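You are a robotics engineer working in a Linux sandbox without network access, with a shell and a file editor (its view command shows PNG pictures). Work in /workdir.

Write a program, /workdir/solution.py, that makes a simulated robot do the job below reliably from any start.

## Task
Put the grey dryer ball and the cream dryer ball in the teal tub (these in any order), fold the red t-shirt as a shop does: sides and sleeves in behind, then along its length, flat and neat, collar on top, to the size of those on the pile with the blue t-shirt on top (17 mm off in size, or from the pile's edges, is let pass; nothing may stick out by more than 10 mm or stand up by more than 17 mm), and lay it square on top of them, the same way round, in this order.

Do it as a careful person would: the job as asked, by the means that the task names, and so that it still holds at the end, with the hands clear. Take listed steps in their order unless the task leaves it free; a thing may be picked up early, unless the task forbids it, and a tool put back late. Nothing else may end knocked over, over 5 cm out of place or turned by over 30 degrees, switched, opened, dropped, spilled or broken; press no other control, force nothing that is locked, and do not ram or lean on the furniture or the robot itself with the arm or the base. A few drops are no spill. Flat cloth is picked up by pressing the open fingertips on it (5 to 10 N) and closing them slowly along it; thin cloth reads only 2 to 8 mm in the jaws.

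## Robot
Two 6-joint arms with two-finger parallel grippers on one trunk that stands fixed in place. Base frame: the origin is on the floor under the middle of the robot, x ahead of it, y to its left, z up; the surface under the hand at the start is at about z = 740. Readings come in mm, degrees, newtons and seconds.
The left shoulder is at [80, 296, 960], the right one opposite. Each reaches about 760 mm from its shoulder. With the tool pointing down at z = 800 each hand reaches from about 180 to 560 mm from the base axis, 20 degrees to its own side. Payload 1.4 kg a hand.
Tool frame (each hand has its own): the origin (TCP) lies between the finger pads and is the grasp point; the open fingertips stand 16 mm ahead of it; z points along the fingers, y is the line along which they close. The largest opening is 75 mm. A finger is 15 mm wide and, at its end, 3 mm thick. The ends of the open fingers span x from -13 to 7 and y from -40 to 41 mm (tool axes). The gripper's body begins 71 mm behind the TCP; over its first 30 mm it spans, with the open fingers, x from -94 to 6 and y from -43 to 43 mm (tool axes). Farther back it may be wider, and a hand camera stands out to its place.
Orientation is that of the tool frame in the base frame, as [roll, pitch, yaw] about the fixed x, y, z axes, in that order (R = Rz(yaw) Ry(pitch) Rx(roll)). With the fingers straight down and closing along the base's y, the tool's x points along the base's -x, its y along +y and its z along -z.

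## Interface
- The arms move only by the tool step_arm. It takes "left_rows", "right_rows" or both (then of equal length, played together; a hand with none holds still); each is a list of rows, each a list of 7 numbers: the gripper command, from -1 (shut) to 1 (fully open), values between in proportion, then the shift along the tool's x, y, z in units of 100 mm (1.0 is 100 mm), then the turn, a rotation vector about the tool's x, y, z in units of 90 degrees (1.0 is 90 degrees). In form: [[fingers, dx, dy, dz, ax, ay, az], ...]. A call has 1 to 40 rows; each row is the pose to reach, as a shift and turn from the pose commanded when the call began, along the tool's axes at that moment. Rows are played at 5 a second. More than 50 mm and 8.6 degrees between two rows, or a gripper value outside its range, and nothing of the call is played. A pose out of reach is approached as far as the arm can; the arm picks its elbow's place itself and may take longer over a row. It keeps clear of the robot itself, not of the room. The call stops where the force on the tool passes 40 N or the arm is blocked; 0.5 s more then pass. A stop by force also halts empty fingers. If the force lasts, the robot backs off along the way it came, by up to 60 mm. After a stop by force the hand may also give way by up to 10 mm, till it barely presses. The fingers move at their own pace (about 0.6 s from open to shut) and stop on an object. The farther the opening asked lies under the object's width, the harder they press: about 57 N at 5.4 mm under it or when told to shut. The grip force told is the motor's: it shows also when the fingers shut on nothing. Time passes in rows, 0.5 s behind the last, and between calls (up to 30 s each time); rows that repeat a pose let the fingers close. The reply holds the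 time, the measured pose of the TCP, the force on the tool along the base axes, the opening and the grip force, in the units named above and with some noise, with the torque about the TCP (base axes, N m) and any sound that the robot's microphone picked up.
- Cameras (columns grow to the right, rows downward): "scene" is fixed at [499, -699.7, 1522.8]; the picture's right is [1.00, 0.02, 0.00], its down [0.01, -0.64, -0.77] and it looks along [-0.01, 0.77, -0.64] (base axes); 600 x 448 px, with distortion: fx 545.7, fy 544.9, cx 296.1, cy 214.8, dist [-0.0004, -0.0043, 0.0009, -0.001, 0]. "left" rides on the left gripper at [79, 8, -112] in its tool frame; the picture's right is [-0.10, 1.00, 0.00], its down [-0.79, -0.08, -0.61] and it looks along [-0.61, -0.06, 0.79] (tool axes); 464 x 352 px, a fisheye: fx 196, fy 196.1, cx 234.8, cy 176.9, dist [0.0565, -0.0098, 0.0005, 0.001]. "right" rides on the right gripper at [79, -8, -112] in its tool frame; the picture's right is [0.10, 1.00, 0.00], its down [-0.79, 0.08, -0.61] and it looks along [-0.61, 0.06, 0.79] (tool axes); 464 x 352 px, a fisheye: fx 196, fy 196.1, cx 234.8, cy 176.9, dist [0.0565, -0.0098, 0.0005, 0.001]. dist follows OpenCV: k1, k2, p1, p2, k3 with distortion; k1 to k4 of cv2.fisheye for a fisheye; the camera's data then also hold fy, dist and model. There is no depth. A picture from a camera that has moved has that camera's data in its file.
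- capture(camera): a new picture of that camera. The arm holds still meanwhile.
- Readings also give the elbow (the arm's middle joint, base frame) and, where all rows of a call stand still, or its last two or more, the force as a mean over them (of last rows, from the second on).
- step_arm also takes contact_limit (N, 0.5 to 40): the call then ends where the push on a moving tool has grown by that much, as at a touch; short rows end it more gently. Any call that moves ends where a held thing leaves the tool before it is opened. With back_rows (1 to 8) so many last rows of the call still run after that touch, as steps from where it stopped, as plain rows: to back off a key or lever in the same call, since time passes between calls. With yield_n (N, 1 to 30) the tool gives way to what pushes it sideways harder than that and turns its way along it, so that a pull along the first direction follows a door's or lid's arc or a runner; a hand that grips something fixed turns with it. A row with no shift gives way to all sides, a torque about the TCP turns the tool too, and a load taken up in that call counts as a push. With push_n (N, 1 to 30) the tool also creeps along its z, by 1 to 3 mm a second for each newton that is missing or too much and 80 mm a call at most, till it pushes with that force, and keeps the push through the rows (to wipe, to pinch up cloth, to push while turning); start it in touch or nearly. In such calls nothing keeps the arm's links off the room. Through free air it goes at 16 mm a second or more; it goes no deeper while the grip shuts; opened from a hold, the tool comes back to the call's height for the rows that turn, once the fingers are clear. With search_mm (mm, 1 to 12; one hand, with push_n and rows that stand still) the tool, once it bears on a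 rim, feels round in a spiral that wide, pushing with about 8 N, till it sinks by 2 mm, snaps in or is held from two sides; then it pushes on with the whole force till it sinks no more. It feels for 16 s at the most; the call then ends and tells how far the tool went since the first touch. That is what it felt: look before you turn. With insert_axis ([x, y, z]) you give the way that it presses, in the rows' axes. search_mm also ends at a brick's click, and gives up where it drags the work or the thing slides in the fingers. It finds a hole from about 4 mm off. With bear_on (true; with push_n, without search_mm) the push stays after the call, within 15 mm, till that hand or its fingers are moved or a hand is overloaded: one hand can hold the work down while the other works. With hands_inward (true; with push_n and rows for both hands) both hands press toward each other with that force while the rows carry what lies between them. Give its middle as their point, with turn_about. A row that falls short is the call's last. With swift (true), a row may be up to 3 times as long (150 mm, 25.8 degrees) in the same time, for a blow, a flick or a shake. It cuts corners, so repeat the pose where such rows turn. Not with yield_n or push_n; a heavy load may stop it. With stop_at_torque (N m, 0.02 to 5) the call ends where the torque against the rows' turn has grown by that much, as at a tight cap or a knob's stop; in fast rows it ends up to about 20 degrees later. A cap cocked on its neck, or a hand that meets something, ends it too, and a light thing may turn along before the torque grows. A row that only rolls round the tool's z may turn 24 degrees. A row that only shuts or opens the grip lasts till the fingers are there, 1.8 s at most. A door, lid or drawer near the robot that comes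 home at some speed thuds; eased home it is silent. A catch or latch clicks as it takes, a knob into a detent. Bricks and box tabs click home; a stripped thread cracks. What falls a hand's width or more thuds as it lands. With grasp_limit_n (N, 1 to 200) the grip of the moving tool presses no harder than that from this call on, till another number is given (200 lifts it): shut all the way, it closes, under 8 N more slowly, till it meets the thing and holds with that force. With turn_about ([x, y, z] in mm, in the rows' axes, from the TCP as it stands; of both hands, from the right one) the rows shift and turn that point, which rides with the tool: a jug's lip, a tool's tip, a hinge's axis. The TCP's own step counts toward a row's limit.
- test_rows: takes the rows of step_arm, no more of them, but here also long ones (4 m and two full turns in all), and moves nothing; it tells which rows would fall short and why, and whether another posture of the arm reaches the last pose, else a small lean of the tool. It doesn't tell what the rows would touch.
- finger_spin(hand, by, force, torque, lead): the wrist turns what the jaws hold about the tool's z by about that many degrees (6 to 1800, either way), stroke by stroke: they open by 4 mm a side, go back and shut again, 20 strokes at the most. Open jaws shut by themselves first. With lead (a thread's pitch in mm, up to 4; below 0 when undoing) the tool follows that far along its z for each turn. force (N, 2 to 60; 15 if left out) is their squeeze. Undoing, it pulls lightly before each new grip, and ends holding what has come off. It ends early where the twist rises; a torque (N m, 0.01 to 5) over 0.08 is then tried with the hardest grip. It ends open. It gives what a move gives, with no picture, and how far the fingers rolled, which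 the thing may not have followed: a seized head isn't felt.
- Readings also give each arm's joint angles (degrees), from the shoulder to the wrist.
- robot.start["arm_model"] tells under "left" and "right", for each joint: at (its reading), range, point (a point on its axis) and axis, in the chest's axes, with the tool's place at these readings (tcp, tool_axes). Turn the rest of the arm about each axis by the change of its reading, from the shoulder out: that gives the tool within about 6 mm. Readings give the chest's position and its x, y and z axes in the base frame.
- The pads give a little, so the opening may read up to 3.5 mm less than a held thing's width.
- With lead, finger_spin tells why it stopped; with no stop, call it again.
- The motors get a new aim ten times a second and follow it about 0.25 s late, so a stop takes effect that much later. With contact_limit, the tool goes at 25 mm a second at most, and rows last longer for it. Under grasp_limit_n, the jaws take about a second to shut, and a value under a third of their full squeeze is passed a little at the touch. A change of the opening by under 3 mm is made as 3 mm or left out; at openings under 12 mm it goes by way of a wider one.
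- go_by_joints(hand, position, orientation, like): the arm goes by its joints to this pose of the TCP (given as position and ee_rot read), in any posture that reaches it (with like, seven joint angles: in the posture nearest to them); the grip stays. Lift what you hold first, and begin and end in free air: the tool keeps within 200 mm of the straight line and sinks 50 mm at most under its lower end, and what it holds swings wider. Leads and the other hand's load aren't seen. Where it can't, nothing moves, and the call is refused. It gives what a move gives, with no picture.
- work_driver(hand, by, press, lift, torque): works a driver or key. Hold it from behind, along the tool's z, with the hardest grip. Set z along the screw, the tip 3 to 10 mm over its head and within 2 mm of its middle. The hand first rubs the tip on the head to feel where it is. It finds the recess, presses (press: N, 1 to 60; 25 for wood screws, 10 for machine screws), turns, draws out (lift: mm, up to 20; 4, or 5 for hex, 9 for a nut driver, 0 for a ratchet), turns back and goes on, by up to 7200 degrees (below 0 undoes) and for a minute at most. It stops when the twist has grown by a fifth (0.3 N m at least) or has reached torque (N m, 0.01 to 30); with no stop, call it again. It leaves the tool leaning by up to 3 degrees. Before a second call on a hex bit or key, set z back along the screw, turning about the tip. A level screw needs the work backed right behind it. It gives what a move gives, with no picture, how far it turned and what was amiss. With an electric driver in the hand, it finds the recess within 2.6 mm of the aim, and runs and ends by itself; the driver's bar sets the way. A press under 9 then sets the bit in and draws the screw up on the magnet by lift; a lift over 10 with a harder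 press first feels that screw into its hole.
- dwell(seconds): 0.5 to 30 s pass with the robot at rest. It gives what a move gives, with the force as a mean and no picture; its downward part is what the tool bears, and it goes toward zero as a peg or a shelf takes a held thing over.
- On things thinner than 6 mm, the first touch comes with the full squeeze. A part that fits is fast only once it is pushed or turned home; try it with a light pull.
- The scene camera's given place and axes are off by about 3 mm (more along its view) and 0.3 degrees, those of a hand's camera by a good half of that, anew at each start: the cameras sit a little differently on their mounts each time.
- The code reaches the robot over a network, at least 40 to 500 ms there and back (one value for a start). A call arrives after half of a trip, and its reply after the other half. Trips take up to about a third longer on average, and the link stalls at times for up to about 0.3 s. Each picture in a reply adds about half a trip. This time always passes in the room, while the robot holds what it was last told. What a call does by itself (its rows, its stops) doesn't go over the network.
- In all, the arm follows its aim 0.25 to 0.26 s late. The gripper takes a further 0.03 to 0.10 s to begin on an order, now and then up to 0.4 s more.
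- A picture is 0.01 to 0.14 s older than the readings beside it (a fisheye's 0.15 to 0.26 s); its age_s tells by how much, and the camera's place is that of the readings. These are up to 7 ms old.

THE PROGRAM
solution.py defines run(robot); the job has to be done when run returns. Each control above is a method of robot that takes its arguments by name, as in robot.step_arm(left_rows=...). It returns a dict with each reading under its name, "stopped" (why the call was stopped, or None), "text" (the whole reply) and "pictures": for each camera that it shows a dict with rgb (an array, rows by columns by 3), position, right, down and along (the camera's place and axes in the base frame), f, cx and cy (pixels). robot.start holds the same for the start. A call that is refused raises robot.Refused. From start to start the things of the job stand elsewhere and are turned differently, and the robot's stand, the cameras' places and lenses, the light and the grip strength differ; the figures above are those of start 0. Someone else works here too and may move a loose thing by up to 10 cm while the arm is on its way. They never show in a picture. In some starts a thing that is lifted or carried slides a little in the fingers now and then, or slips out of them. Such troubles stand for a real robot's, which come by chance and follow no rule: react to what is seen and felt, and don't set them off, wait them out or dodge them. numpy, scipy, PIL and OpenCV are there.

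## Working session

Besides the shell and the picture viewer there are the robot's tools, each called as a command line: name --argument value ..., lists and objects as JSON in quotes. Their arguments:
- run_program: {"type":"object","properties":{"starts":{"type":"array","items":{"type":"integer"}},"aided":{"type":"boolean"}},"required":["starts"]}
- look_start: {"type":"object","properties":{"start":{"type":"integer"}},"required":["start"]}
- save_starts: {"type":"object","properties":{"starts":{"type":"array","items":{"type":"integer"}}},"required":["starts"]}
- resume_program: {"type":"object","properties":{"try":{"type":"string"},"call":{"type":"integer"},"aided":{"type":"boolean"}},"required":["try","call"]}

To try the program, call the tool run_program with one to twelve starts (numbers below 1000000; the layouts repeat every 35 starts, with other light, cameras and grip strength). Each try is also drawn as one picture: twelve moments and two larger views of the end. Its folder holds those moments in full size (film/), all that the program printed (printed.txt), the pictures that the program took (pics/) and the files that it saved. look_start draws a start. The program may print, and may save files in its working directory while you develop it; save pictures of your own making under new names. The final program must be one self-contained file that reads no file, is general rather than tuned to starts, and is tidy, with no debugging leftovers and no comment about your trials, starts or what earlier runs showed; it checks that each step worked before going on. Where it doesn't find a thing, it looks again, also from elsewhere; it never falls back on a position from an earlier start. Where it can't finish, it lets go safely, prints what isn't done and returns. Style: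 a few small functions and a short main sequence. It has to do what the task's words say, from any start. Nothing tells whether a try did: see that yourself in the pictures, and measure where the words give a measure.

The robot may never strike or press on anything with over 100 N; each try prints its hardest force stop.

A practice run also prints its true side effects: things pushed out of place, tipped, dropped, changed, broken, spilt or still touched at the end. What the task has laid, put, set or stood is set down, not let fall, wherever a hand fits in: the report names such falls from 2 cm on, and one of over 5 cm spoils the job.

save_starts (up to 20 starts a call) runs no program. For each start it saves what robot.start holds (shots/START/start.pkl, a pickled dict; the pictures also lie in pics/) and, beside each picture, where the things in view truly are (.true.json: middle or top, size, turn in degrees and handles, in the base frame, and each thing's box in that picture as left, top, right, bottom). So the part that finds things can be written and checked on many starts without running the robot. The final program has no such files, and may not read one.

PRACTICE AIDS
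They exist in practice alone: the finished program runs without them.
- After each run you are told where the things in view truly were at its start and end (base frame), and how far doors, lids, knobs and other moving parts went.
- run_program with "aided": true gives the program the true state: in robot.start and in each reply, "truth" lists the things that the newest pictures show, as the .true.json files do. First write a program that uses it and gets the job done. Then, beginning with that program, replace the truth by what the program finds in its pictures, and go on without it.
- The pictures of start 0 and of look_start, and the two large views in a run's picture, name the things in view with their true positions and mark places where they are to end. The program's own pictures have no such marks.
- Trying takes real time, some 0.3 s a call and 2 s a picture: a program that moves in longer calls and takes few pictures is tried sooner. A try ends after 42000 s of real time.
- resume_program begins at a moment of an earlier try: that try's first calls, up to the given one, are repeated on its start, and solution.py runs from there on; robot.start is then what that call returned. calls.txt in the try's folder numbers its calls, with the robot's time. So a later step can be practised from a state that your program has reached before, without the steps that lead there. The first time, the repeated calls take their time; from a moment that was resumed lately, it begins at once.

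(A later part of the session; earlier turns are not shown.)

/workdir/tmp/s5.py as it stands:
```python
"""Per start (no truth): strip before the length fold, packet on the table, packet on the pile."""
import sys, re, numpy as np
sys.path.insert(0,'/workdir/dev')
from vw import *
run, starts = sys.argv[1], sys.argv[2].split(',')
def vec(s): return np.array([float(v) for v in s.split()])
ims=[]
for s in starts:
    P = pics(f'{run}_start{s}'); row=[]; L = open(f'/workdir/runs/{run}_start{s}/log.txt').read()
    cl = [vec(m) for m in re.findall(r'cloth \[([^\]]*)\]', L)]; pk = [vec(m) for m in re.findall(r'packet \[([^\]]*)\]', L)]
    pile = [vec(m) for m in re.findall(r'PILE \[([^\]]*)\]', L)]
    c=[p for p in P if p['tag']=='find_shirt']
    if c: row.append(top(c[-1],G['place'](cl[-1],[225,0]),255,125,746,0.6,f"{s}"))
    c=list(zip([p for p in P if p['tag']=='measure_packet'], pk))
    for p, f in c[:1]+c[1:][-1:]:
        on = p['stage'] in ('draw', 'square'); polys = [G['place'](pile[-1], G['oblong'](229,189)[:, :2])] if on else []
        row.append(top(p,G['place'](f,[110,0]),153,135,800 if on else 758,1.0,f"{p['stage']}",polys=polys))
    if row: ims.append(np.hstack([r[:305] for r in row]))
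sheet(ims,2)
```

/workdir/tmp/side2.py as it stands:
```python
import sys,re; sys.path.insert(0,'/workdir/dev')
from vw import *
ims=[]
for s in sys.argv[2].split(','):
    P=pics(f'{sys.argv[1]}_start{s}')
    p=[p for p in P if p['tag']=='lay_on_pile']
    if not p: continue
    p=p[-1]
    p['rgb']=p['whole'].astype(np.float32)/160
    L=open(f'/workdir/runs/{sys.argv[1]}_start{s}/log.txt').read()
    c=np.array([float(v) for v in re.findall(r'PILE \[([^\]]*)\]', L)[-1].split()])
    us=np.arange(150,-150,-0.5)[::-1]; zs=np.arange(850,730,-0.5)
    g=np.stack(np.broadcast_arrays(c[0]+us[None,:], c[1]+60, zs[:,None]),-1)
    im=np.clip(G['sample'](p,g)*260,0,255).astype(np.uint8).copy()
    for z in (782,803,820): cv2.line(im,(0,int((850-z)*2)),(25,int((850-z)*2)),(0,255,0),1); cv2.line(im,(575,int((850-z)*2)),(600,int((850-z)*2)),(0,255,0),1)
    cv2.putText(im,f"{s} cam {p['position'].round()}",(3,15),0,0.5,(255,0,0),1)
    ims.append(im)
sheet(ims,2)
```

```bash
cd /workdir; cp -r src src_022; for d in runs/022_start*; do echo "== $d $(grep PILE $d/log.txt | tail -1)"; sed -n '/== draw/,$p' $d/log.txt | grep -E "^  (OFF|nudge|packet|trailing|aside|held)|^TRUTH|^== trial" | grep -v "\[0. 0. 0.\]" | sed -E "s/'own_corners.*'lies_open/ open/; s/'corners.*'top_z/ top/" | cut -c1-150; done
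```

```text
== runs/022_start386   PILE [ 289.1 -337.1    2.6] goal [ 178.6 -342.2    2.6]
  held {'right': array([29.7,  5.4])}
  trailing -13.789312713278804 50
TRUTH draw {'centre': [483.0, -333.0, 788.0],  top': 878.0,  open': 0.2, 'neck': [582.0, -350.0, 742.0]}
  aside 18.615572162926384
  trailing 5.173809186617234 50
TRUTH draw {'centre': [394.0, -317.0, 797.0],  top': 881.0,  open': 0.23, 'neck': [496.0, -337.0, 742.0]}
  aside 6.28954292799396
  packet [ 174.5 -338.4   -2.1] [217.6 180.6] tips [ -6.3 225.3 -94.   92.3]
TRUTH draw {'centre': [280.0, -337.0, 793.0],  top': 815.0,  open': 0.28, 'neck': [400.0, -350.0, 783.0]}
  OFF [-4.3 -5.1 -4.7]
TRUTH square {'centre': [279.0, -338.0, 793.0],  top': 814.0,  open': 0.28, 'neck': [400.0, -350.0, 783.0]}
TRUTH square {'centre': [279.0, -337.0, 792.0],  top': 814.0,  open': 0.28, 'neck': [398.0, -349.0, 783.0]}
  packet [ 174.2 -337.9   -2.4] [217.5 181.2] tips [ -6.6 225.9 -94.5  93.2]
TRUTH square {'centre': [279.0, -337.0, 792.0],  top': 814.0,  open': 0.28, 'neck': [398.0, -349.0, 783.0]}
  OFF [-4.6 -5.1 -5. ]
  nudge [ 299. -343.  790.] [ 7.1 10.8  0. ] 5.0063016440148544
  packet [ 175.9 -338.4   -0. ] [219.1 180.3] tips [ -5.  226.6 -93.8  91.8]
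TRUTH square {'centre': [283.0, -333.0, 792.0],  top': 814.0,  open': 0.28, 'neck': [405.0, -339.0, 782.0]}
  OFF [-2.6 -1.2 -2.7]
TRUTH square {'centre': [283.0, -333.0, 792.0],  top': 814.0,  open': 0.28, 'neck': [405.0, -339.0, 782.0]}
TRUTH end {'centre': [283.0, -333.0, 792.0],  top': 814.0,  open': 0.28, 'neck': [405.0, -339.0, 782.0]}
== runs/022_start387   PILE [ 284.7 -374.2    1.3] goal [ 173.  -376.7    1.3]
  held {'right': array([27.4,  6.4])}
  trailing 16.09345786617871 38
TRUTH draw {'centre': [479.0, -354.0, 787.0],  top': 881.0,  open': 0.21, 'neck': [587.0, -360.0, 742.0]}
  aside -21.72616811934126
  trailing 4.584986906504085 37
TRUTH draw {'centre': [398.0, -373.0, 796.0],  top': 883.0,  open': 0.23, 'neck': [506.0, -367.0, 742.0]}
  aside -14.245661995552751
  packet [ 170.4 -374.     1.7] [220.6 181.1] tips [ -4.1 229.5 -96.   96. ]
TRUTH draw {'centre': [280.0, -364.0, 794.0],  top': 819.0,  open': 0.28, 'neck': [402.0, -368.0, 782.0]}
  OFF [-2.6  3.5  0.4]
TRUTH square {'centre': [280.0, -364.0, 794.0],  top': 819.0,  open': 0.28, 'neck': [402.0, -368.0, 783.0]}
TRUTH square {'centre': [279.0, -364.0, 794.0],  top': 816.0,  open': 0.28, 'neck': [401.0, -368.0, 783.0]}
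  packet [ 169.2 -372.6    1.1] [220.9 181.1] tips [ -3.8 229.9 -95.5  97.3]
TRUTH square {'centre': [279.0, -364.0, 794.0],  top': 816.0,  open': 0.28, 'neck': [401.0, -368.0, 783.0]}
  OFF [-3.7  3.8 -0.2]
TRUTH square {'centre': [279.0, -364.0, 794.0],  top': 816.0,  open': 0.28, 'neck': [401.0, -368.0, 783.0]}
== trial [439.2|3961]
  nudge [ 294.2 -370.3  790. ] [12.  0.  0.] 0
  packet [ 167.1 -371.1    1. ] [221.8 180.6] tips [ -3.  230.7 -95.4  96.3]
TRUTH trial {'centre': [281.0, -364.0, 793.0],  top': 816.0,  open': 0.28, 'neck': [404.0, -369.0, 782.0]}
  OFF [-5.8  5.1 -0.3]
  nudge [ 292.1 -369.   790. ] [ 0. 12.  0.] 0
  packet [ 170.5 -368.1    1.2] [221.1 180. ] tips [ -2.9 229.9 -94.6  96. ]
TRUTH trial {'centre': [282.0, -360.0, 793.0],  top': 816.0,  open': 0.28, 'neck': [405.0, -364.0, 781.0]}
  OFF [-2.4  8.6 -0.1]
TRUTH end {'centre': [282.0, -360.0, 793.0],  top': 816.0,  open': 0.28, 'neck': [405.0, -364.0, 781.0]}
== runs/022_start389   PILE [ 278.8 -370.6    2.4] goal [ 175.1 -375.     2.4]
  held {'right': array([30. ,  5.8])}
  trailing 5.691848427392827 46
TRUTH draw {'centre': [493.0, -353.0, 786.0],  top': 877.0,  open': 0.22, 'neck': [601.0, -353.0, 742.0]}
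  aside -7.683995376980317
  trailing -2.7301386211967156 42
TRUTH draw {'centre': [399.0, -365.0, 793.0],  top': 879.0,  open': 0.22, 'neck': [505.0, -363.0, 742.0]}
  aside -2.2097037953971137
  packet [ 177.2 -370.5    2.2] [208.3 183.3] tips [ -4.3 218.9 -97.7  96.2]
TRUTH draw {'centre': [287.0, -362.0, 793.0],  top': 817.0,  open': 0.28, 'neck': [399.0, -362.0, 769.0]}
  OFF [ 2.3  4.  -0.2]
TRUTH square {'centre': [286.0, -363.0, 793.0],  top': 817.0,  open': 0.28, 'neck': [399.0, -363.0, 770.0]}
TRUTH square {'centre': [286.0, -362.0, 793.0],  top': 815.0,  open': 0.28, 'neck': [399.0, -361.0, 770.0]}
  packet [ 175.8 -370.1    2.2] [209.2 183.6] tips [ -3.7 220.3 -99.   96.1]
TRUTH square {'centre': [286.0, -362.0, 793.0],  top': 815.0,  open': 0.28, 'neck': [399.0, -361.0, 770.0]}
  OFF [ 1.   4.3 -0.3]
TRUTH square {'centre': [286.0, -362.0, 793.0],  top': 815.0,  open': 0.28, 'neck': [399.0, -361.0, 770.0]}
TRUTH end {'centre': [286.0, -362.0, 793.0],  top': 815.0,  open': 0.28, 'neck': [399.0, -361.0, 770.0]}
== runs/022_start390   PILE [ 284.3 -265.4    4. ] goal [ 177.8 -272.9    4. ]
  held {'right': array([28.7,  5.5])}
  trailing -5.793460931799359 46
TRUTH draw {'centre': [467.0, -252.0, 783.0],  top': 874.0,  open': 0.24, 'neck': [582.0, -252.0, 742.0]}
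  aside 7.821172257929135
  trailing -0.8594653828857446 38
TRUTH draw {'centre': [401.0, -253.0, 791.0],  top': 875.0,  open': 0.24, 'neck': [517.0, -257.0, 742.0]}
  aside 4.614075151135285
  packet [ 176.3 -271.     4.8] [206.5 184.6] tips [ -2.7 216.1 -94.9  95.8]
TRUTH draw {'centre': [289.0, -261.0, 793.0],  top': 817.0,  open': 0.28, 'neck': [394.0, -256.0, 757.0]}
  OFF [-1.4  3.6  0.8]
TRUTH square {'centre': [289.0, -262.0, 793.0],  top': 816.0,  open': 0.28, 'neck': [395.0, -256.0, 756.0]}
TRUTH square {'centre': [289.0, -261.0, 792.0],  top': 814.0,  open': 0.28, 'neck': [394.0, -255.0, 757.0]}
  packet [ 176.2 -271.2    4.7] [205.6 184.7] tips [ -3.4 214.9 -94.9  95.1]
TRUTH square {'centre': [289.0, -261.0, 792.0],  top': 814.0,  open': 0.28, 'neck': [394.0, -255.0, 757.0]}
  OFF [-1.5  3.2  0.7]
TRUTH square {'centre': [289.0, -261.0, 792.0],  top': 814.0,  open': 0.28, 'neck': [394.0, -255.0, 757.0]}
TRUTH square {'centre': [289.0, -261.0, 792.0],  top': 814.0,  open': 0.28, 'neck': [394.0, -255.0, 757.0]}
== runs/022_start393   PILE [ 277.9 -346.1    2.3] goal [ 174.9 -350.2    2.3]
  held {'right': array([28. ,  6.3])}
  trailing -0.8040832727565572 53
TRUTH draw {'centre': [475.0, -337.0, 787.0],  top': 877.0,  open': 0.21, 'neck': [573.0, -342.0, 742.0]}
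  aside 1.0855124182213522
  trailing 7.518936734004669 51
TRUTH draw {'centre': [391.0, -335.0, 795.0],  top': 878.0,  open': 0.23, 'neck': [490.0, -335.0, 742.0]}
  aside -4.324450586173445
  packet [ 172.6 -350.1    2.5] [210.9 187.3] tips [ -2.7 217.1 -98.6 100.4]
TRUTH draw {'centre': [282.0, -339.0, 794.0],  top': 819.0,  open': 0.28, 'neck': [395.0, -335.0, 781.0]}
  OFF [-2.3  0.6  0.2]
TRUTH square {'centre': [281.0, -340.0, 793.0],  top': 817.0,  open': 0.28, 'neck': [395.0, -335.0, 781.0]}
TRUTH square {'centre': [281.0, -339.0, 793.0],  top': 815.0,  open': 0.28, 'neck': [394.0, -335.0, 781.0]}
  packet [ 172.  -349.2    2.3] [210.5 186.8] tips [ -3.3 216.9 -99.  100.9]
TRUTH square {'centre': [281.0, -339.0, 793.0],  top': 815.0,  open': 0.28, 'neck': [394.0, -335.0, 781.0]}
  OFF [-2.9  1.3  0.1]
TRUTH square {'centre': [281.0, -339.0, 793.0],  top': 815.0,  open': 0.28, 'neck': [394.0, -335.0, 781.0]}
TRUTH end {'centre': [281.0, -339.0, 793.0],  top': 815.0,  open': 0.28, 'neck': [394.0, -335.0, 781.0]}
== runs/022_start396   PILE [ 278.5 -448.7    3. ] goal [ 176. -454.    3.]
  held {'right': array([28.9,  5.4])}
  trailing -4.319527587870084 47
TRUTH draw {'centre': [484.0, -432.0, 785.0],  top': 872.0,  open': 0.23, 'neck': [593.0, -443.0, 742.0]}
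  aside 5.831362243624613
  trailing 2.7163269368076612 46
TRUTH draw {'centre': [398.0, -433.0, 790.0],  top': 871.0,  open': 0.25, 'neck': [510.0, -442.0, 742.0]}
  aside 1.2580568025840786
  packet [ 176.6 -451.1    2. ] [210.3 185.8] tips [ -5.  219.4 -97.   94.9]
TRUTH draw {'centre': [285.0, -440.0, 793.0],  top': 818.0,  open': 0.28, 'neck': [401.0, -446.0, 767.0]}
  OFF [ 0.7  1.  -1. ]
TRUTH square {'centre': [285.0, -441.0, 793.0],  top': 816.0,  open': 0.29, 'neck': [401.0, -447.0, 767.0]}
TRUTH square {'centre': [285.0, -440.0, 793.0],  top': 814.0,  open': 0.29, 'neck': [400.0, -446.0, 768.0]}
  packet [ 174.6 -450.3    1.7] [212.5 185.8] tips [ -4.3 222.7 -97.2  95.2]
TRUTH square {'centre': [285.0, -440.0, 793.0],  top': 814.0,  open': 0.29, 'neck': [400.0, -446.0, 768.0]}
  OFF [-1.3  1.4 -1.2]
TRUTH square {'centre': [285.0, -440.0, 793.0],  top': 814.0,  open': 0.29, 'neck': [400.0, -446.0, 768.0]}
TRUTH end {'centre': [285.0, -440.0, 793.0],  top': 814.0,  open': 0.29, 'neck': [400.0, -446.0, 768.0]}
== runs/022_start401   PILE [ 287.4 -394.     2.7] goal [ 176.3 -399.3    2.7]
  held {'right': array([28.6,  5.3])}
  trailing -12.035747580497485 42
TRUTH draw {'centre': [484.0, -386.0, 788.0],  top': 881.0,  open': 0.22, 'neck': [589.0, -402.0, 742.0]}
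  aside 16.248259233671604
  trailing 6.495700339367062 42
TRUTH draw {'centre': [395.0, -373.0, 798.0],  top': 884.0,  open': 0.24, 'neck': [500.0, -389.0, 742.0]}
  aside 4.202818085759648
  packet [ 174.4 -399.6    2.4] [218.8 194. ] tips [  -4.3  228.  -100.1   99.5]
TRUTH draw {'centre': [280.0, -389.0, 794.0],  top': 818.0,  open': 0.3, 'neck': [401.0, -392.0, 783.0]}
  OFF [-2.  -0.9 -0.4]
TRUTH square {'centre': [280.0, -389.0, 793.0],  top': 816.0,  open': 0.3, 'neck': [401.0, -392.0, 783.0]}
TRUTH square {'centre': [279.0, -389.0, 793.0],  top': 814.0,  open': 0.3, 'neck': [401.0, -392.0, 783.0]}
  packet [ 173.1 -399.8    2.5] [219.3 193.2] tips [ -4.8 228.3 -99.5 100. ]
TRUTH square {'centre': [279.0, -389.0, 793.0],  top': 814.0,  open': 0.3, 'neck': [401.0, -392.0, 783.0]}
  OFF [-3.3 -0.7 -0.2]
TRUTH square {'centre': [279.0, -389.0, 793.0],  top': 814.0,  open': 0.3, 'neck': [401.0, -392.0, 783.0]}
== trial [484.2|4155]
  nudge [ 298.  -394.3  790. ] [12.  0.  0.] 0
  packet [ 177.5 -401.     3.5] [218.8 192.2] tips [ -3.8 227.1 -99.2  99.1]
TRUTH trial {'centre': [285.0, -388.0, 793.0],  top': 815.0,  open': 0.3, 'neck': [407.0, -390.0, 782.0]}
  OFF [ 1.  -0.3  0.7]
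  nudge [ 302.2 -393.4  790. ] [ 0. 12.  0.] 0
  packet [ 177.1 -398.9    3.4] [219.4 191.2] tips [ -3.6 228.6 -99.   98.8]
TRUTH trial {'centre': [285.0, -386.0, 793.0],  top': 816.0,  open': 0.3, 'neck': [407.0, -387.0, 782.0]}
  OFF [0.7 1.7 0.6]
TRUTH end {'centre': [285.0, -386.0, 793.0],  top': 816.0,  open': 0.3, 'neck': [407.0, -387.0, 782.0]}
== runs/022_start404   PILE [ 287.4 -284.7    1.9] goal [ 176.3 -288.3    1.9]
  held {'right': array([27.4,  6.2])}
  trailing -2.123070559052451 42
TRUTH draw {'centre': [481.0, -279.0, 789.0],  top': 882.0,  open': 0.21, 'neck': [583.0, -284.0, 742.0]}
  aside 2.8661452547208084
  trailing 5.6854435223994955 41
TRUTH draw {'centre': [395.0, -277.0, 798.0],  top': 882.0,  open': 0.22, 'neck': [497.0, -280.0, 742.0]}
  aside -2.209388898222957
  packet [ 171.7 -289.2    2.4] [220.4 186.7] tips [ -4.4 228.  -96.7  98.4]
TRUTH draw {'centre': [282.0, -282.0, 793.0],  top': 816.0,  open': 0.29, 'neck': [401.0, -277.0, 783.0]}
  OFF [-4.7  0.3  0.6]
TRUTH square {'centre': [282.0, -282.0, 793.0],  top': 816.0,  open': 0.29, 'neck': [400.0, -278.0, 783.0]}
TRUTH square {'centre': [281.0, -281.0, 793.0],  top': 813.0,  open': 0.29, 'neck': [399.0, -277.0, 783.0]}
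  packet [ 171.1 -289.3    2.3] [220.  186.9] tips [ -3.  227.6 -96.9  99. ]
TRUTH square {'centre': [281.0, -281.0, 793.0],  top': 813.0,  open': 0.29, 'neck': [399.0, -277.0, 783.0]}
  OFF [-5.3 -0.   0.4]
TRUTH square {'centre': [281.0, -281.0, 793.0],  top': 813.0,  open': 0.29, 'neck': [399.0, -277.0, 783.0]}
== trial [441.7|4154]
  nudge [ 218.9 -232.4  790. ] [12.  0.  0.] 0
  packet [ 171.4 -288.     2.2] [219.4 187.7] tips [ -2.1 227.4 -96.8  99. ]
TRUTH trial {'centre': [282.0, -281.0, 793.0],  top': 813.0,  open': 0.29, 'neck': [399.0, -276.0, 783.0]}
  OFF [-4.9  1.   0.3]
  nudge [ 219.3 -231.2  790. ] [ 0. 12.  0.] 0
  packet [ 171.4 -285.1    1.7] [219.1 188.6] tips [ -3.  227.7 -97.8  99.1]
TRUTH trial {'centre': [281.0, -279.0, 793.0],  top': 812.0,  open': 0.29, 'neck': [398.0, -275.0, 783.0]}
  OFF [-4.8  3.  -0.2]
TRUTH end {'centre': [281.0, -279.0, 793.0],  top': 812.0,  open': 0.29, 'neck': [398.0, -275.0, 783.0]}
== runs/022_start405   PILE [ 286.6 -396.2    1.7] goal [ 175.  -399.6    1.7]
  held {'right': array([29.8,  5.4])}
  trailing 3.736235289307615 40
TRUTH draw {'centre': [485.0, -388.0, 789.0],  top': 881.0,  open': 0.22, 'neck': [589.0, -388.0, 742.0]}
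  aside -5.04391764056528
  trailing 1.0705346985018167 42
TRUTH draw {'centre': [391.0, -393.0, 797.0],  top': 883.0,  open': 0.23, 'neck': [496.0, -396.0, 742.0]}
  aside -3.3112122565415114
  packet [ 173.3 -398.6    2.9] [219.1 191.6] tips [ -4.1 227.1 -99.2  99.3]
TRUTH draw {'centre': [278.0, -390.0, 793.0],  top': 818.0,  open': 0.29, 'neck': [401.0, -386.0, 781.0]}
  OFF [-1.8  3.2  1.1]
TRUTH square {'centre': [278.0, -391.0, 793.0],  top': 817.0,  open': 0.29, 'neck': [400.0, -387.0, 782.0]}
TRUTH square {'centre': [277.0, -390.0, 793.0],  top': 816.0,  open': 0.29, 'neck': [399.0, -386.0, 782.0]}
  packet [ 172.7 -397.4    2.3] [218.4 191.1] tips [ -4.  225.6 -98.9 100.4]
TRUTH square {'centre': [277.0, -390.0, 793.0],  top': 816.0,  open': 0.29, 'neck': [399.0, -386.0, 782.0]}
  OFF [-2.3  3.4  0.6]
TRUTH square {'centre': [277.0, -390.0, 793.0],  top': 816.0,  open': 0.29, 'neck': [399.0, -386.0, 782.0]}
TRUTH end {'centre': [277.0, -390.0, 793.0],  top': 816.0,  open': 0.29, 'neck': [399.0, -386.0, 782.0]}
== runs/022_start408   PILE [ 284.1 -372.6    2.4] goal [ 175.2 -377.2    2.4]
  held {'right': array([29.9,  5.5])}
  trailing -10.257336428678826 52
TRUTH draw {'centre': [479.0, -360.0, 790.0],  top': 884.0,  open': 0.22, 'neck': [582.0, -375.0, 742.0]}
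  aside 13.847404178716415
  trailing 1.9382501156533607 57
TRUTH draw {'centre': [392.0, -350.0, 795.0],  top': 882.0,  open': 0.24, 'neck': [494.0, -369.0, 742.0]}
  aside 5.920272924900493
  packet [ 175.  -374.9    3.1] [214.7 190.2] tips [ -3.  225.4 -97.1  98.4]
TRUTH draw {'centre': [280.0, -360.0, 793.0],  top': 816.0,  open': 0.29, 'neck': [395.0, -370.0, 782.0]}
  OFF [-0.2  3.5  0.6]
TRUTH square {'centre': [280.0, -360.0, 793.0],  top': 816.0,  open': 0.29, 'neck': [395.0, -371.0, 783.0]}
TRUTH square {'centre': [279.0, -360.0, 793.0],  top': 815.0,  open': 0.29, 'neck': [395.0, -370.0, 783.0]}
  packet [ 173.9 -375.3    3.2] [215.1 189.9] tips [ -2.1 225.5 -98.3  99.3]
TRUTH square {'centre': [279.0, -360.0, 793.0],  top': 815.0,  open': 0.29, 'neck': [395.0, -370.0, 783.0]}
  OFF [-1.2  3.4  0.8]
TRUTH square {'centre': [279.0, -360.0, 793.0],  top': 815.0,  open': 0.29, 'neck': [395.0, -370.0, 783.0]}
== trial [479.9|4207]
  nudge [ 220.7 -317.6  790. ] [12.  0.  0.] 0
  packet [ 175.2 -372.9    2.6] [213.7 190.4] tips [ -2.  223.6 -98.5  99. ]
TRUTH trial {'centre': [280.0, -359.0, 793.0],  top': 815.0,  open': 0.29, 'neck': [395.0, -369.0, 783.0]}
  OFF [0.1 4.6 0.1]
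  nudge [ 222.7 -315.7  790. ] [ 0. 12.  0.] 0
  packet [ 174.3 -368.5    1.9] [214.2 192.8] tips [ -1.6 223.8 -99.5  99.2]
TRUTH trial {'centre': [280.0, -356.0, 793.0],  top': 813.0,  open': 0.3, 'neck': [395.0, -366.0, 783.0]}
  OFF [-0.5  7.6 -0.6]
TRUTH end {'centre': [280.0, -356.0, 793.0],  top': 813.0,  open': 0.3, 'neck': [395.0, -366.0, 783.0]}
== runs/022_start409   PILE [ 299.3 -377.4   -0.2] goal [ 187.2 -376.9   -0.2]
  held {'right': array([25.6,  4.8])}
  trailing -3.4686195078780884 44
TRUTH draw {'centre': [488.0, -372.0, 788.0],  top': 879.0,  open': 0.21, 'neck': [595.0, -383.0, 742.0]}
  aside 4.6826363356354195
  trailing 3.5930173705469883 43
TRUTH draw {'centre': [406.0, -366.0, 797.0],  top': 880.0,  open': 0.23, 'neck': [511.0, -379.0, 742.0]}
  aside 0.09257236465911944
  packet [ 185.8 -373.1   -1. ] [219.6 183.5] tips [ -2.9 230.  -95.3  96.4]
TRUTH draw {'centre': [293.0, -367.0, 795.0],  top': 820.0,  open': 0.28, 'neck': [415.0, -371.0, 780.0]}
  OFF [-1.5  2.2 -0.8]
TRUTH square {'centre': [293.0, -367.0, 794.0],  top': 815.0,  open': 0.28, 'neck': [415.0, -372.0, 781.0]}
TRUTH square {'centre': [293.0, -367.0, 794.0],  top': 815.0,  open': 0.28, 'neck': [415.0, -372.0, 781.0]}
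  packet [ 185.8 -372.7   -0.9] [219.2 183.1] tips [ -2.1 229.8 -95.9  95.9]
TRUTH square {'centre': [293.0, -367.0, 794.0],  top': 815.0,  open': 0.28, 'neck': [415.0, -372.0, 781.0]}
  OFF [-1.4  2.8 -0.7]
TRUTH square {'centre': [293.0, -367.0, 794.0],  top': 815.0,  open': 0.28, 'neck': [415.0, -372.0, 781.0]}
== trial [446.1|4079]
  nudge [ 310.8 -374.7  790. ] [12.  0.  0.] 0
  packet [ 188.2 -372.2   -1.2] [217.5 181.9] tips [ -2.2 227.7 -95.3  96.3]
TRUTH trial {'centre': [296.0, -367.0, 793.0],  top': 815.0,  open': 0.28, 'neck': [416.0, -372.0, 776.0]}
  OFF [ 0.9  2.8 -1. ]
  nudge [ 313.1 -374.8  790. ] [ 0. 12.  0.] 0
  packet [ 188.6 -369.1   -1.2] [217.3 181.9] tips [ -2.3 228.4 -95.1  96.1]
TRUTH trial {'centre': [296.0, -364.0, 793.0],  top': 816.0,  open': 0.28, 'neck': [417.0, -368.0, 776.0]}
  OFF [ 1.3  6.1 -0.9]
TRUTH end {'centre': [296.0, -364.0, 793.0],  top': 816.0,  open': 0.28, 'neck': [417.0, -368.0, 776.0]}
== runs/022_start414   PILE [ 288.4 -534.     0.4] goal [ 174.8 -534.8    0.4]
  held {'right': array([28. ,  6.3])}
  trailing -3.9544849709785836 45
TRUTH draw {'centre': [480.0, -532.0, 788.0],  top': 886.0,  open': 0.22, 'neck': [586.0, -547.0, 742.0]}
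  aside 5.338554710821088
  trailing -4.168705594130273 48
TRUTH draw {'centre': [397.0, -530.0, 795.0],  top': 885.0,  open': 0.24, 'neck': [503.0, -553.0, 742.0]}
  aside 5.477798115869685
  packet [ 176.4 -526.    -2.1] [221.3 186.4] tips [ -5.  231.7 -99.3  97.5]
TRUTH draw {'centre': [284.0, -528.0, 793.0],  top': 821.0,  open': 0.29, 'neck': [408.0, -540.0, 777.0]}
  OFF [ 1.6  4.1 -2.5]
TRUTH square {'centre': [284.0, -528.0, 793.0],  top': 817.0,  open': 0.29, 'neck': [407.0, -540.0, 777.0]}
TRUTH square {'centre': [284.0, -528.0, 793.0],  top': 817.0,  open': 0.29, 'neck': [407.0, -539.0, 778.0]}
  packet [ 174.9 -525.7   -2.2] [222.4 185.4] tips [ -4.6 232.1 -98.6  98.5]
TRUTH square {'centre': [284.0, -528.0, 793.0],  top': 817.0,  open': 0.29, 'neck': [407.0, -539.0, 778.0]}
  OFF [ 0.1  4.2 -2.6]
TRUTH square {'centre': [284.0, -528.0, 793.0],  top': 817.0,  open': 0.29, 'neck': [407.0, -539.0, 778.0]}
== trial [448.5|4170]
  nudge [ 324.8 -531.3  790. ] [12.  0.  0.] 0
  packet [ 175.7 -525.3   -2.4] [223.1 185.5] tips [ -3.9 232.8 -98.9  98.7]
TRUTH trial {'centre': [284.0, -528.0, 793.0],  top': 817.0,  open': 0.29, 'neck': [408.0, -539.0, 778.0]}
  OFF [ 0.9  4.1 -2.8]
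  nudge [ 325.6 -531.6  790. ] [ 0. 12.  0.] 0
  packet [ 176.8 -521.    -2. ] [221.6 186.1] tips [ -2.3 231.3 -99.   96.8]
TRUTH trial {'centre': [285.0, -523.0, 793.0],  top': 818.0,  open': 0.29, 'neck': [408.0, -534.0, 779.0]}
  OFF [ 2.   9.2 -2.4]
TRUTH end {'centre': [285.0, -523.0, 793.0],  top': 818.0,  open': 0.29, 'neck': [408.0, -534.0, 779.0]}
```

```bash
cd /workdir; python tmp/s5.py 022 386,387,389,390,393,396,401,404,405,408,409,414; cp v/a.png v/b.png; python tmp/side2.py 022 386,387,389,390,393,396,401,404,405,408,409,414; for d in runs/019_start* runs/020_start* runs/022_start*; do echo "$d $(grep -h 'packet \[' $d/log.txt | head -1 | cut -c1-60) $(sed -n '/== behind/,/== draw/p' $d/log.txt | grep TRUTH | tail -1 | sed -E "s/'own_corners.*'lies_open/ open/; s/'corners.*'top_z/ top/") $(grep 'TRUTH square' $d/log.txt | tail -1 | sed -E "s/.*'neck/ neck/")"; done
```

```text
/workdir/v/a.png (1842, 1384, 3)
/workdir/v/a.png (1452, 1204, 3)
runs/019_start280   
runs/019_start281   packet [417.3   6.3   0.8] [223.9 192.3] tips [ -1.1 235.2 TRUTH behind {'centre': [544.0, -316.0, 752.0],  top': 779.0,  open': 0.3, 'neck': [668.0, -309.0, 742.0]}  neck': [401.0, -330.0, 783.0]}
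runs/019_start284   packet [425.7 -21.4   4.5] [225.  188.8] tips [ -3.2 237.6 TRUTH behind {'centre': [545.0, -347.0, 751.0],  top': 777.0,  open': 0.3, 'neck': [667.0, -337.0, 742.0]}  neck': [394.0, -361.0, 783.0]}
runs/019_start286   packet [419.   13.8  -3. ] [219.9 193.5] tips [ -1.6 230.4 TRUTH behind {'centre': [595.0, -312.0, 752.0],  top': 774.0,  open': 0.3, 'neck': [715.0, -302.0, 742.0]}  neck': [452.0, -342.0, 782.0]}
runs/019_start287   packet [419.2  27.6   0.6] [221.  188.4] tips [ -1.5 231.8 TRUTH behind {'centre': [598.0, -276.0, 752.0],  top': 775.0,  open': 0.29, 'neck': [720.0, -272.0, 742.0]}  neck': [449.0, -275.0, 783.0]}
runs/019_start290   packet [415.4  11.    3.1] [219.4 195.2] tips [ -2.1 229.6 TRUTH behind {'centre': [587.0, -337.0, 753.0],  top': 775.0,  open': 0.3, 'neck': [707.0, -326.0, 742.0]}  neck': [453.0, -362.0, 782.0]}
runs/019_start291   packet [419.1  -5.9   0.6] [222.4 189.1] tips [ -1.8 235.1 TRUTH behind {'centre': [538.0, -424.0, 752.0],  top': 775.0,  open': 0.3, 'neck': [662.0, -427.0, 742.0]}  neck': [399.0, -447.0, 770.0]}
runs/019_start294   packet [419.4 -48.9  -1.9] [223.7 189.8] tips [ -1.6 237.1 TRUTH behind {'centre': [654.0, -450.0, 751.0],  top': 771.0,  open': 0.29, 'neck': [773.0, -429.0, 742.0]}  neck': [511.0, -467.0, 792.0]}
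runs/019_start297   packet [415.1  -4.3  -2.4] [220. 190.] tips [ -3.2 233.2 - TRUTH behind {'centre': [595.0, -409.0, 752.0],  top': 780.0,  open': 0.29, 'neck': [716.0, -410.0, 742.0]}  neck': [452.0, -439.0, 782.0]}
runs/019_start299   packet [416.7  35.4  -3. ] [220.2 183.4] tips [ -1.5 232.1 TRUTH behind {'centre': [549.0, -271.0, 752.0],  top': 778.0,  open': 0.28, 'neck': [668.0, -259.0, 742.0]}  neck': [403.0, -279.0, 782.0]}
runs/019_start309   packet [416.6 -52.7   1.6] [220.8 199. ] tips [  -1.6  231 TRUTH behind {'centre': [537.0, -521.0, 752.0],  top': 773.0,  open': 0.3, 'neck': [656.0, -514.0, 742.0]}  neck': [403.0, -516.0, 782.0]}
runs/019_start313   packet [415.8  36.3  -5.2] [217.5 191.1] tips [ -3.4 228.7 TRUTH behind {'centre': [649.0, -412.0, 752.0],  top': 784.0,  open': 0.29, 'neck': [767.0, -418.0, 742.0]}  neck': [504.0, -413.0, 773.0]}
runs/020_start315   packet [418.8  17.4   1.7] [225.8 188.1] tips [ -2.8 237.4 TRUTH behind {'centre': [651.0, -290.0, 752.0],  top': 779.0,  open': 0.29, 'neck': [775.0, -284.0, 742.0]}  neck': [503.0, -309.0, 777.0]}
runs/020_start317   packet [418.9   8.7  -3.8] [222.3 219.9] tips [  -3.2  234 TRUTH behind {'centre': [535.0, -352.0, 752.0],  top': 782.0,  open': 0.34, 'neck': [662.0, -336.0, 742.0]}  neck': [407.0, -362.0, 774.0]}
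runs/020_start318   packet [419.2 -12.1  -3.3] [220.7 186.9] tips [ -1.7 230.4 TRUTH behind {'centre': [650.0, -346.0, 752.0],  top': 774.0,  open': 0.28, 'neck': [770.0, -332.0, 742.0]}  neck': [505.0, -362.0, 771.0]}
runs/020_start320   packet [424.8  42.6  -6.1] [226.3 181. ] tips [ -1.3 237.7 TRUTH behind {'centre': [537.0, -238.0, 752.0],  top': 775.0,  open': 0.29, 'neck': [663.0, -225.0, 742.0]}  neck': [399.0, -259.0, 773.0]}
runs/020_start321   packet [420.3  20.2  -5.1] [221.8 190.6] tips [ -2.  233.9 TRUTH behind {'centre': [592.0, -318.0, 752.0],  top': 772.0,  open': 0.29, 'neck': [712.0, -306.0, 742.0]}  neck': [453.0, -335.0, 778.0]}
runs/020_start325   packet [425.1   3.5   2.5] [219.  187.3] tips [ -3.5 229.9 TRUTH behind {'centre': [593.0, -339.0, 753.0],  top': 788.0,  open': 0.29, 'neck': [715.0, -334.0, 742.0]}  neck': [449.0, -371.0, 774.0]}
runs/020_start327   packet [417.3  15.   -0.1] [222.4 191.1] tips [ -3.3 233.1 TRUTH behind {'centre': [647.0, -277.0, 752.0],  top': 781.0,  open': 0.29, 'neck': [770.0, -272.0, 742.0]} 
runs/020_start329   packet [418.1 -54.1   0.7] [220.1 195.9] tips [  -1.2  234 TRUTH behind {'centre': [652.0, -447.0, 752.0],  top': 777.0,  open': 0.3, 'neck': [771.0, -425.0, 742.0]}  neck': [504.0, -467.0, 765.0]}
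runs/020_start330   packet [417.2   5.5  -1.8] [219.  194.4] tips [ -1.1 229.1 TRUTH behind {'centre': [651.0, -406.0, 752.0],  top': 771.0,  open': 0.31, 'neck': [773.0, -401.0, 742.0]}  neck': [508.0, -431.0, 780.0]}
runs/020_start332   packet [332.7  14.7  -5.2] [330.9 173.9] tips [-45.6 339.   
runs/020_start337   packet [424.9  -5.4   5.3] [222.5 201. ] tips [  -2.9  235 TRUTH behind {'centre': [572.0, -404.0, 753.0],  top': 777.0,  open': 0.3, 'neck': [697.0, -400.0, 742.0]}  neck': [451.0, -434.0, 772.0]}
runs/020_start338   
runs/022_start386   packet [417.   10.2  -2.2] [215.4 182.6] tips [ -2.1 226.  TRUTH behind {'centre': [544.0, -311.0, 752.0],  top': 772.0,  open': 0.28, 'neck': [661.0, -309.0, 742.0]}  neck': [405.0, -339.0, 782.0]}
runs/022_start387   packet [412.7  22.   -3.5] [219.1 185. ] tips [ -1.  229.8 TRUTH behind {'centre': [537.0, -358.0, 753.0],  top': 776.0,  open': 0.29, 'neck': [659.0, -358.0, 742.0]}  neck': [401.0, -368.0, 783.0]}
runs/022_start389   packet [417.  -21.3   2.7] [221.6 187.8] tips [ -3.2 232.5 TRUTH behind {'centre': [544.0, -350.0, 752.0],  top': 775.0,  open': 0.3, 'neck': [666.0, -343.0, 742.0]}  neck': [399.0, -361.0, 770.0]}
runs/022_start390   packet [418.2  47.1  -5. ] [221.2 189.4] tips [ -1.7 233.  TRUTH behind {'centre': [530.0, -238.0, 752.0],  top': 775.0,  open': 0.29, 'neck': [653.0, -230.0, 742.0]}  neck': [394.0, -255.0, 757.0]}
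runs/022_start393   packet [414.8 -28.5   6.6] [211.1 197.1] tips [  -2.1  221 TRUTH behind {'centre': [532.0, -328.0, 752.0],  top': 776.0,  open': 0.29, 'neck': [644.0, -321.0, 742.0]}  neck': [394.0, -335.0, 781.0]}
runs/022_start396   packet [416.3  -2.2  -1.3] [219. 187.] tips [ -2.7 229.7 - TRUTH behind {'centre': [538.0, -424.0, 752.0],  top': 775.0,  open': 0.3, 'neck': [658.0, -424.0, 742.0]}  neck': [400.0, -446.0, 768.0]}
runs/022_start401   packet [409.5  27.9  -1.6] [219.2 195.7] tips [ -2.5 230.8 TRUTH behind {'centre': [542.0, -372.0, 753.0],  top': 775.0,  open': 0.3, 'neck': [662.0, -370.0, 742.0]}  neck': [401.0, -392.0, 783.0]}
runs/022_start404   packet [416.9  29.3  -1.1] [215.6 187.3] tips [ -3.4 227.3 TRUTH behind {'centre': [544.0, -271.0, 753.0],  top': 775.0,  open': 0.28, 'neck': [662.0, -265.0, 742.0]}  neck': [399.0, -277.0, 783.0]}
runs/022_start405   packet [411.4  26.8  -1.7] [219.7 193.5] tips [ -1.4 231.3 TRUTH behind {'centre': [541.0, -382.0, 752.0],  top': 774.0,  open': 0.29, 'neck': [662.0, -377.0, 742.0]}  neck': [399.0, -386.0, 782.0]}
runs/022_start408   packet [415.8  17.3  -0.1] [215.6 195.8] tips [ -0.7 225.2 TRUTH behind {'centre': [535.0, -347.0, 752.0],  top': 774.0,  open': 0.3, 'neck': [653.0, -346.0, 742.0]}  neck': [395.0, -370.0, 783.0]}
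runs/022_start409   packet [415.2  29.3  -2.4] [220.5 189.4] tips [ -2.5 233.3 TRUTH behind {'centre': [548.0, -361.0, 753.0],  top': 777.0,  open': 0.28, 'neck': [670.0, -360.0, 742.0]}  neck': [415.0, -372.0, 781.0]}
runs/022_start414   packet [415.9 -53.6   1.9] [225.  189.4] tips [ -2.4 236.7 TRUTH behind {'centre': [541.0, -524.0, 752.0],  top': 779.0,  open': 0.29, 'neck': [663.0, -527.0, 742.0]}  neck': [407.0, -539.0, 778.0]}
```

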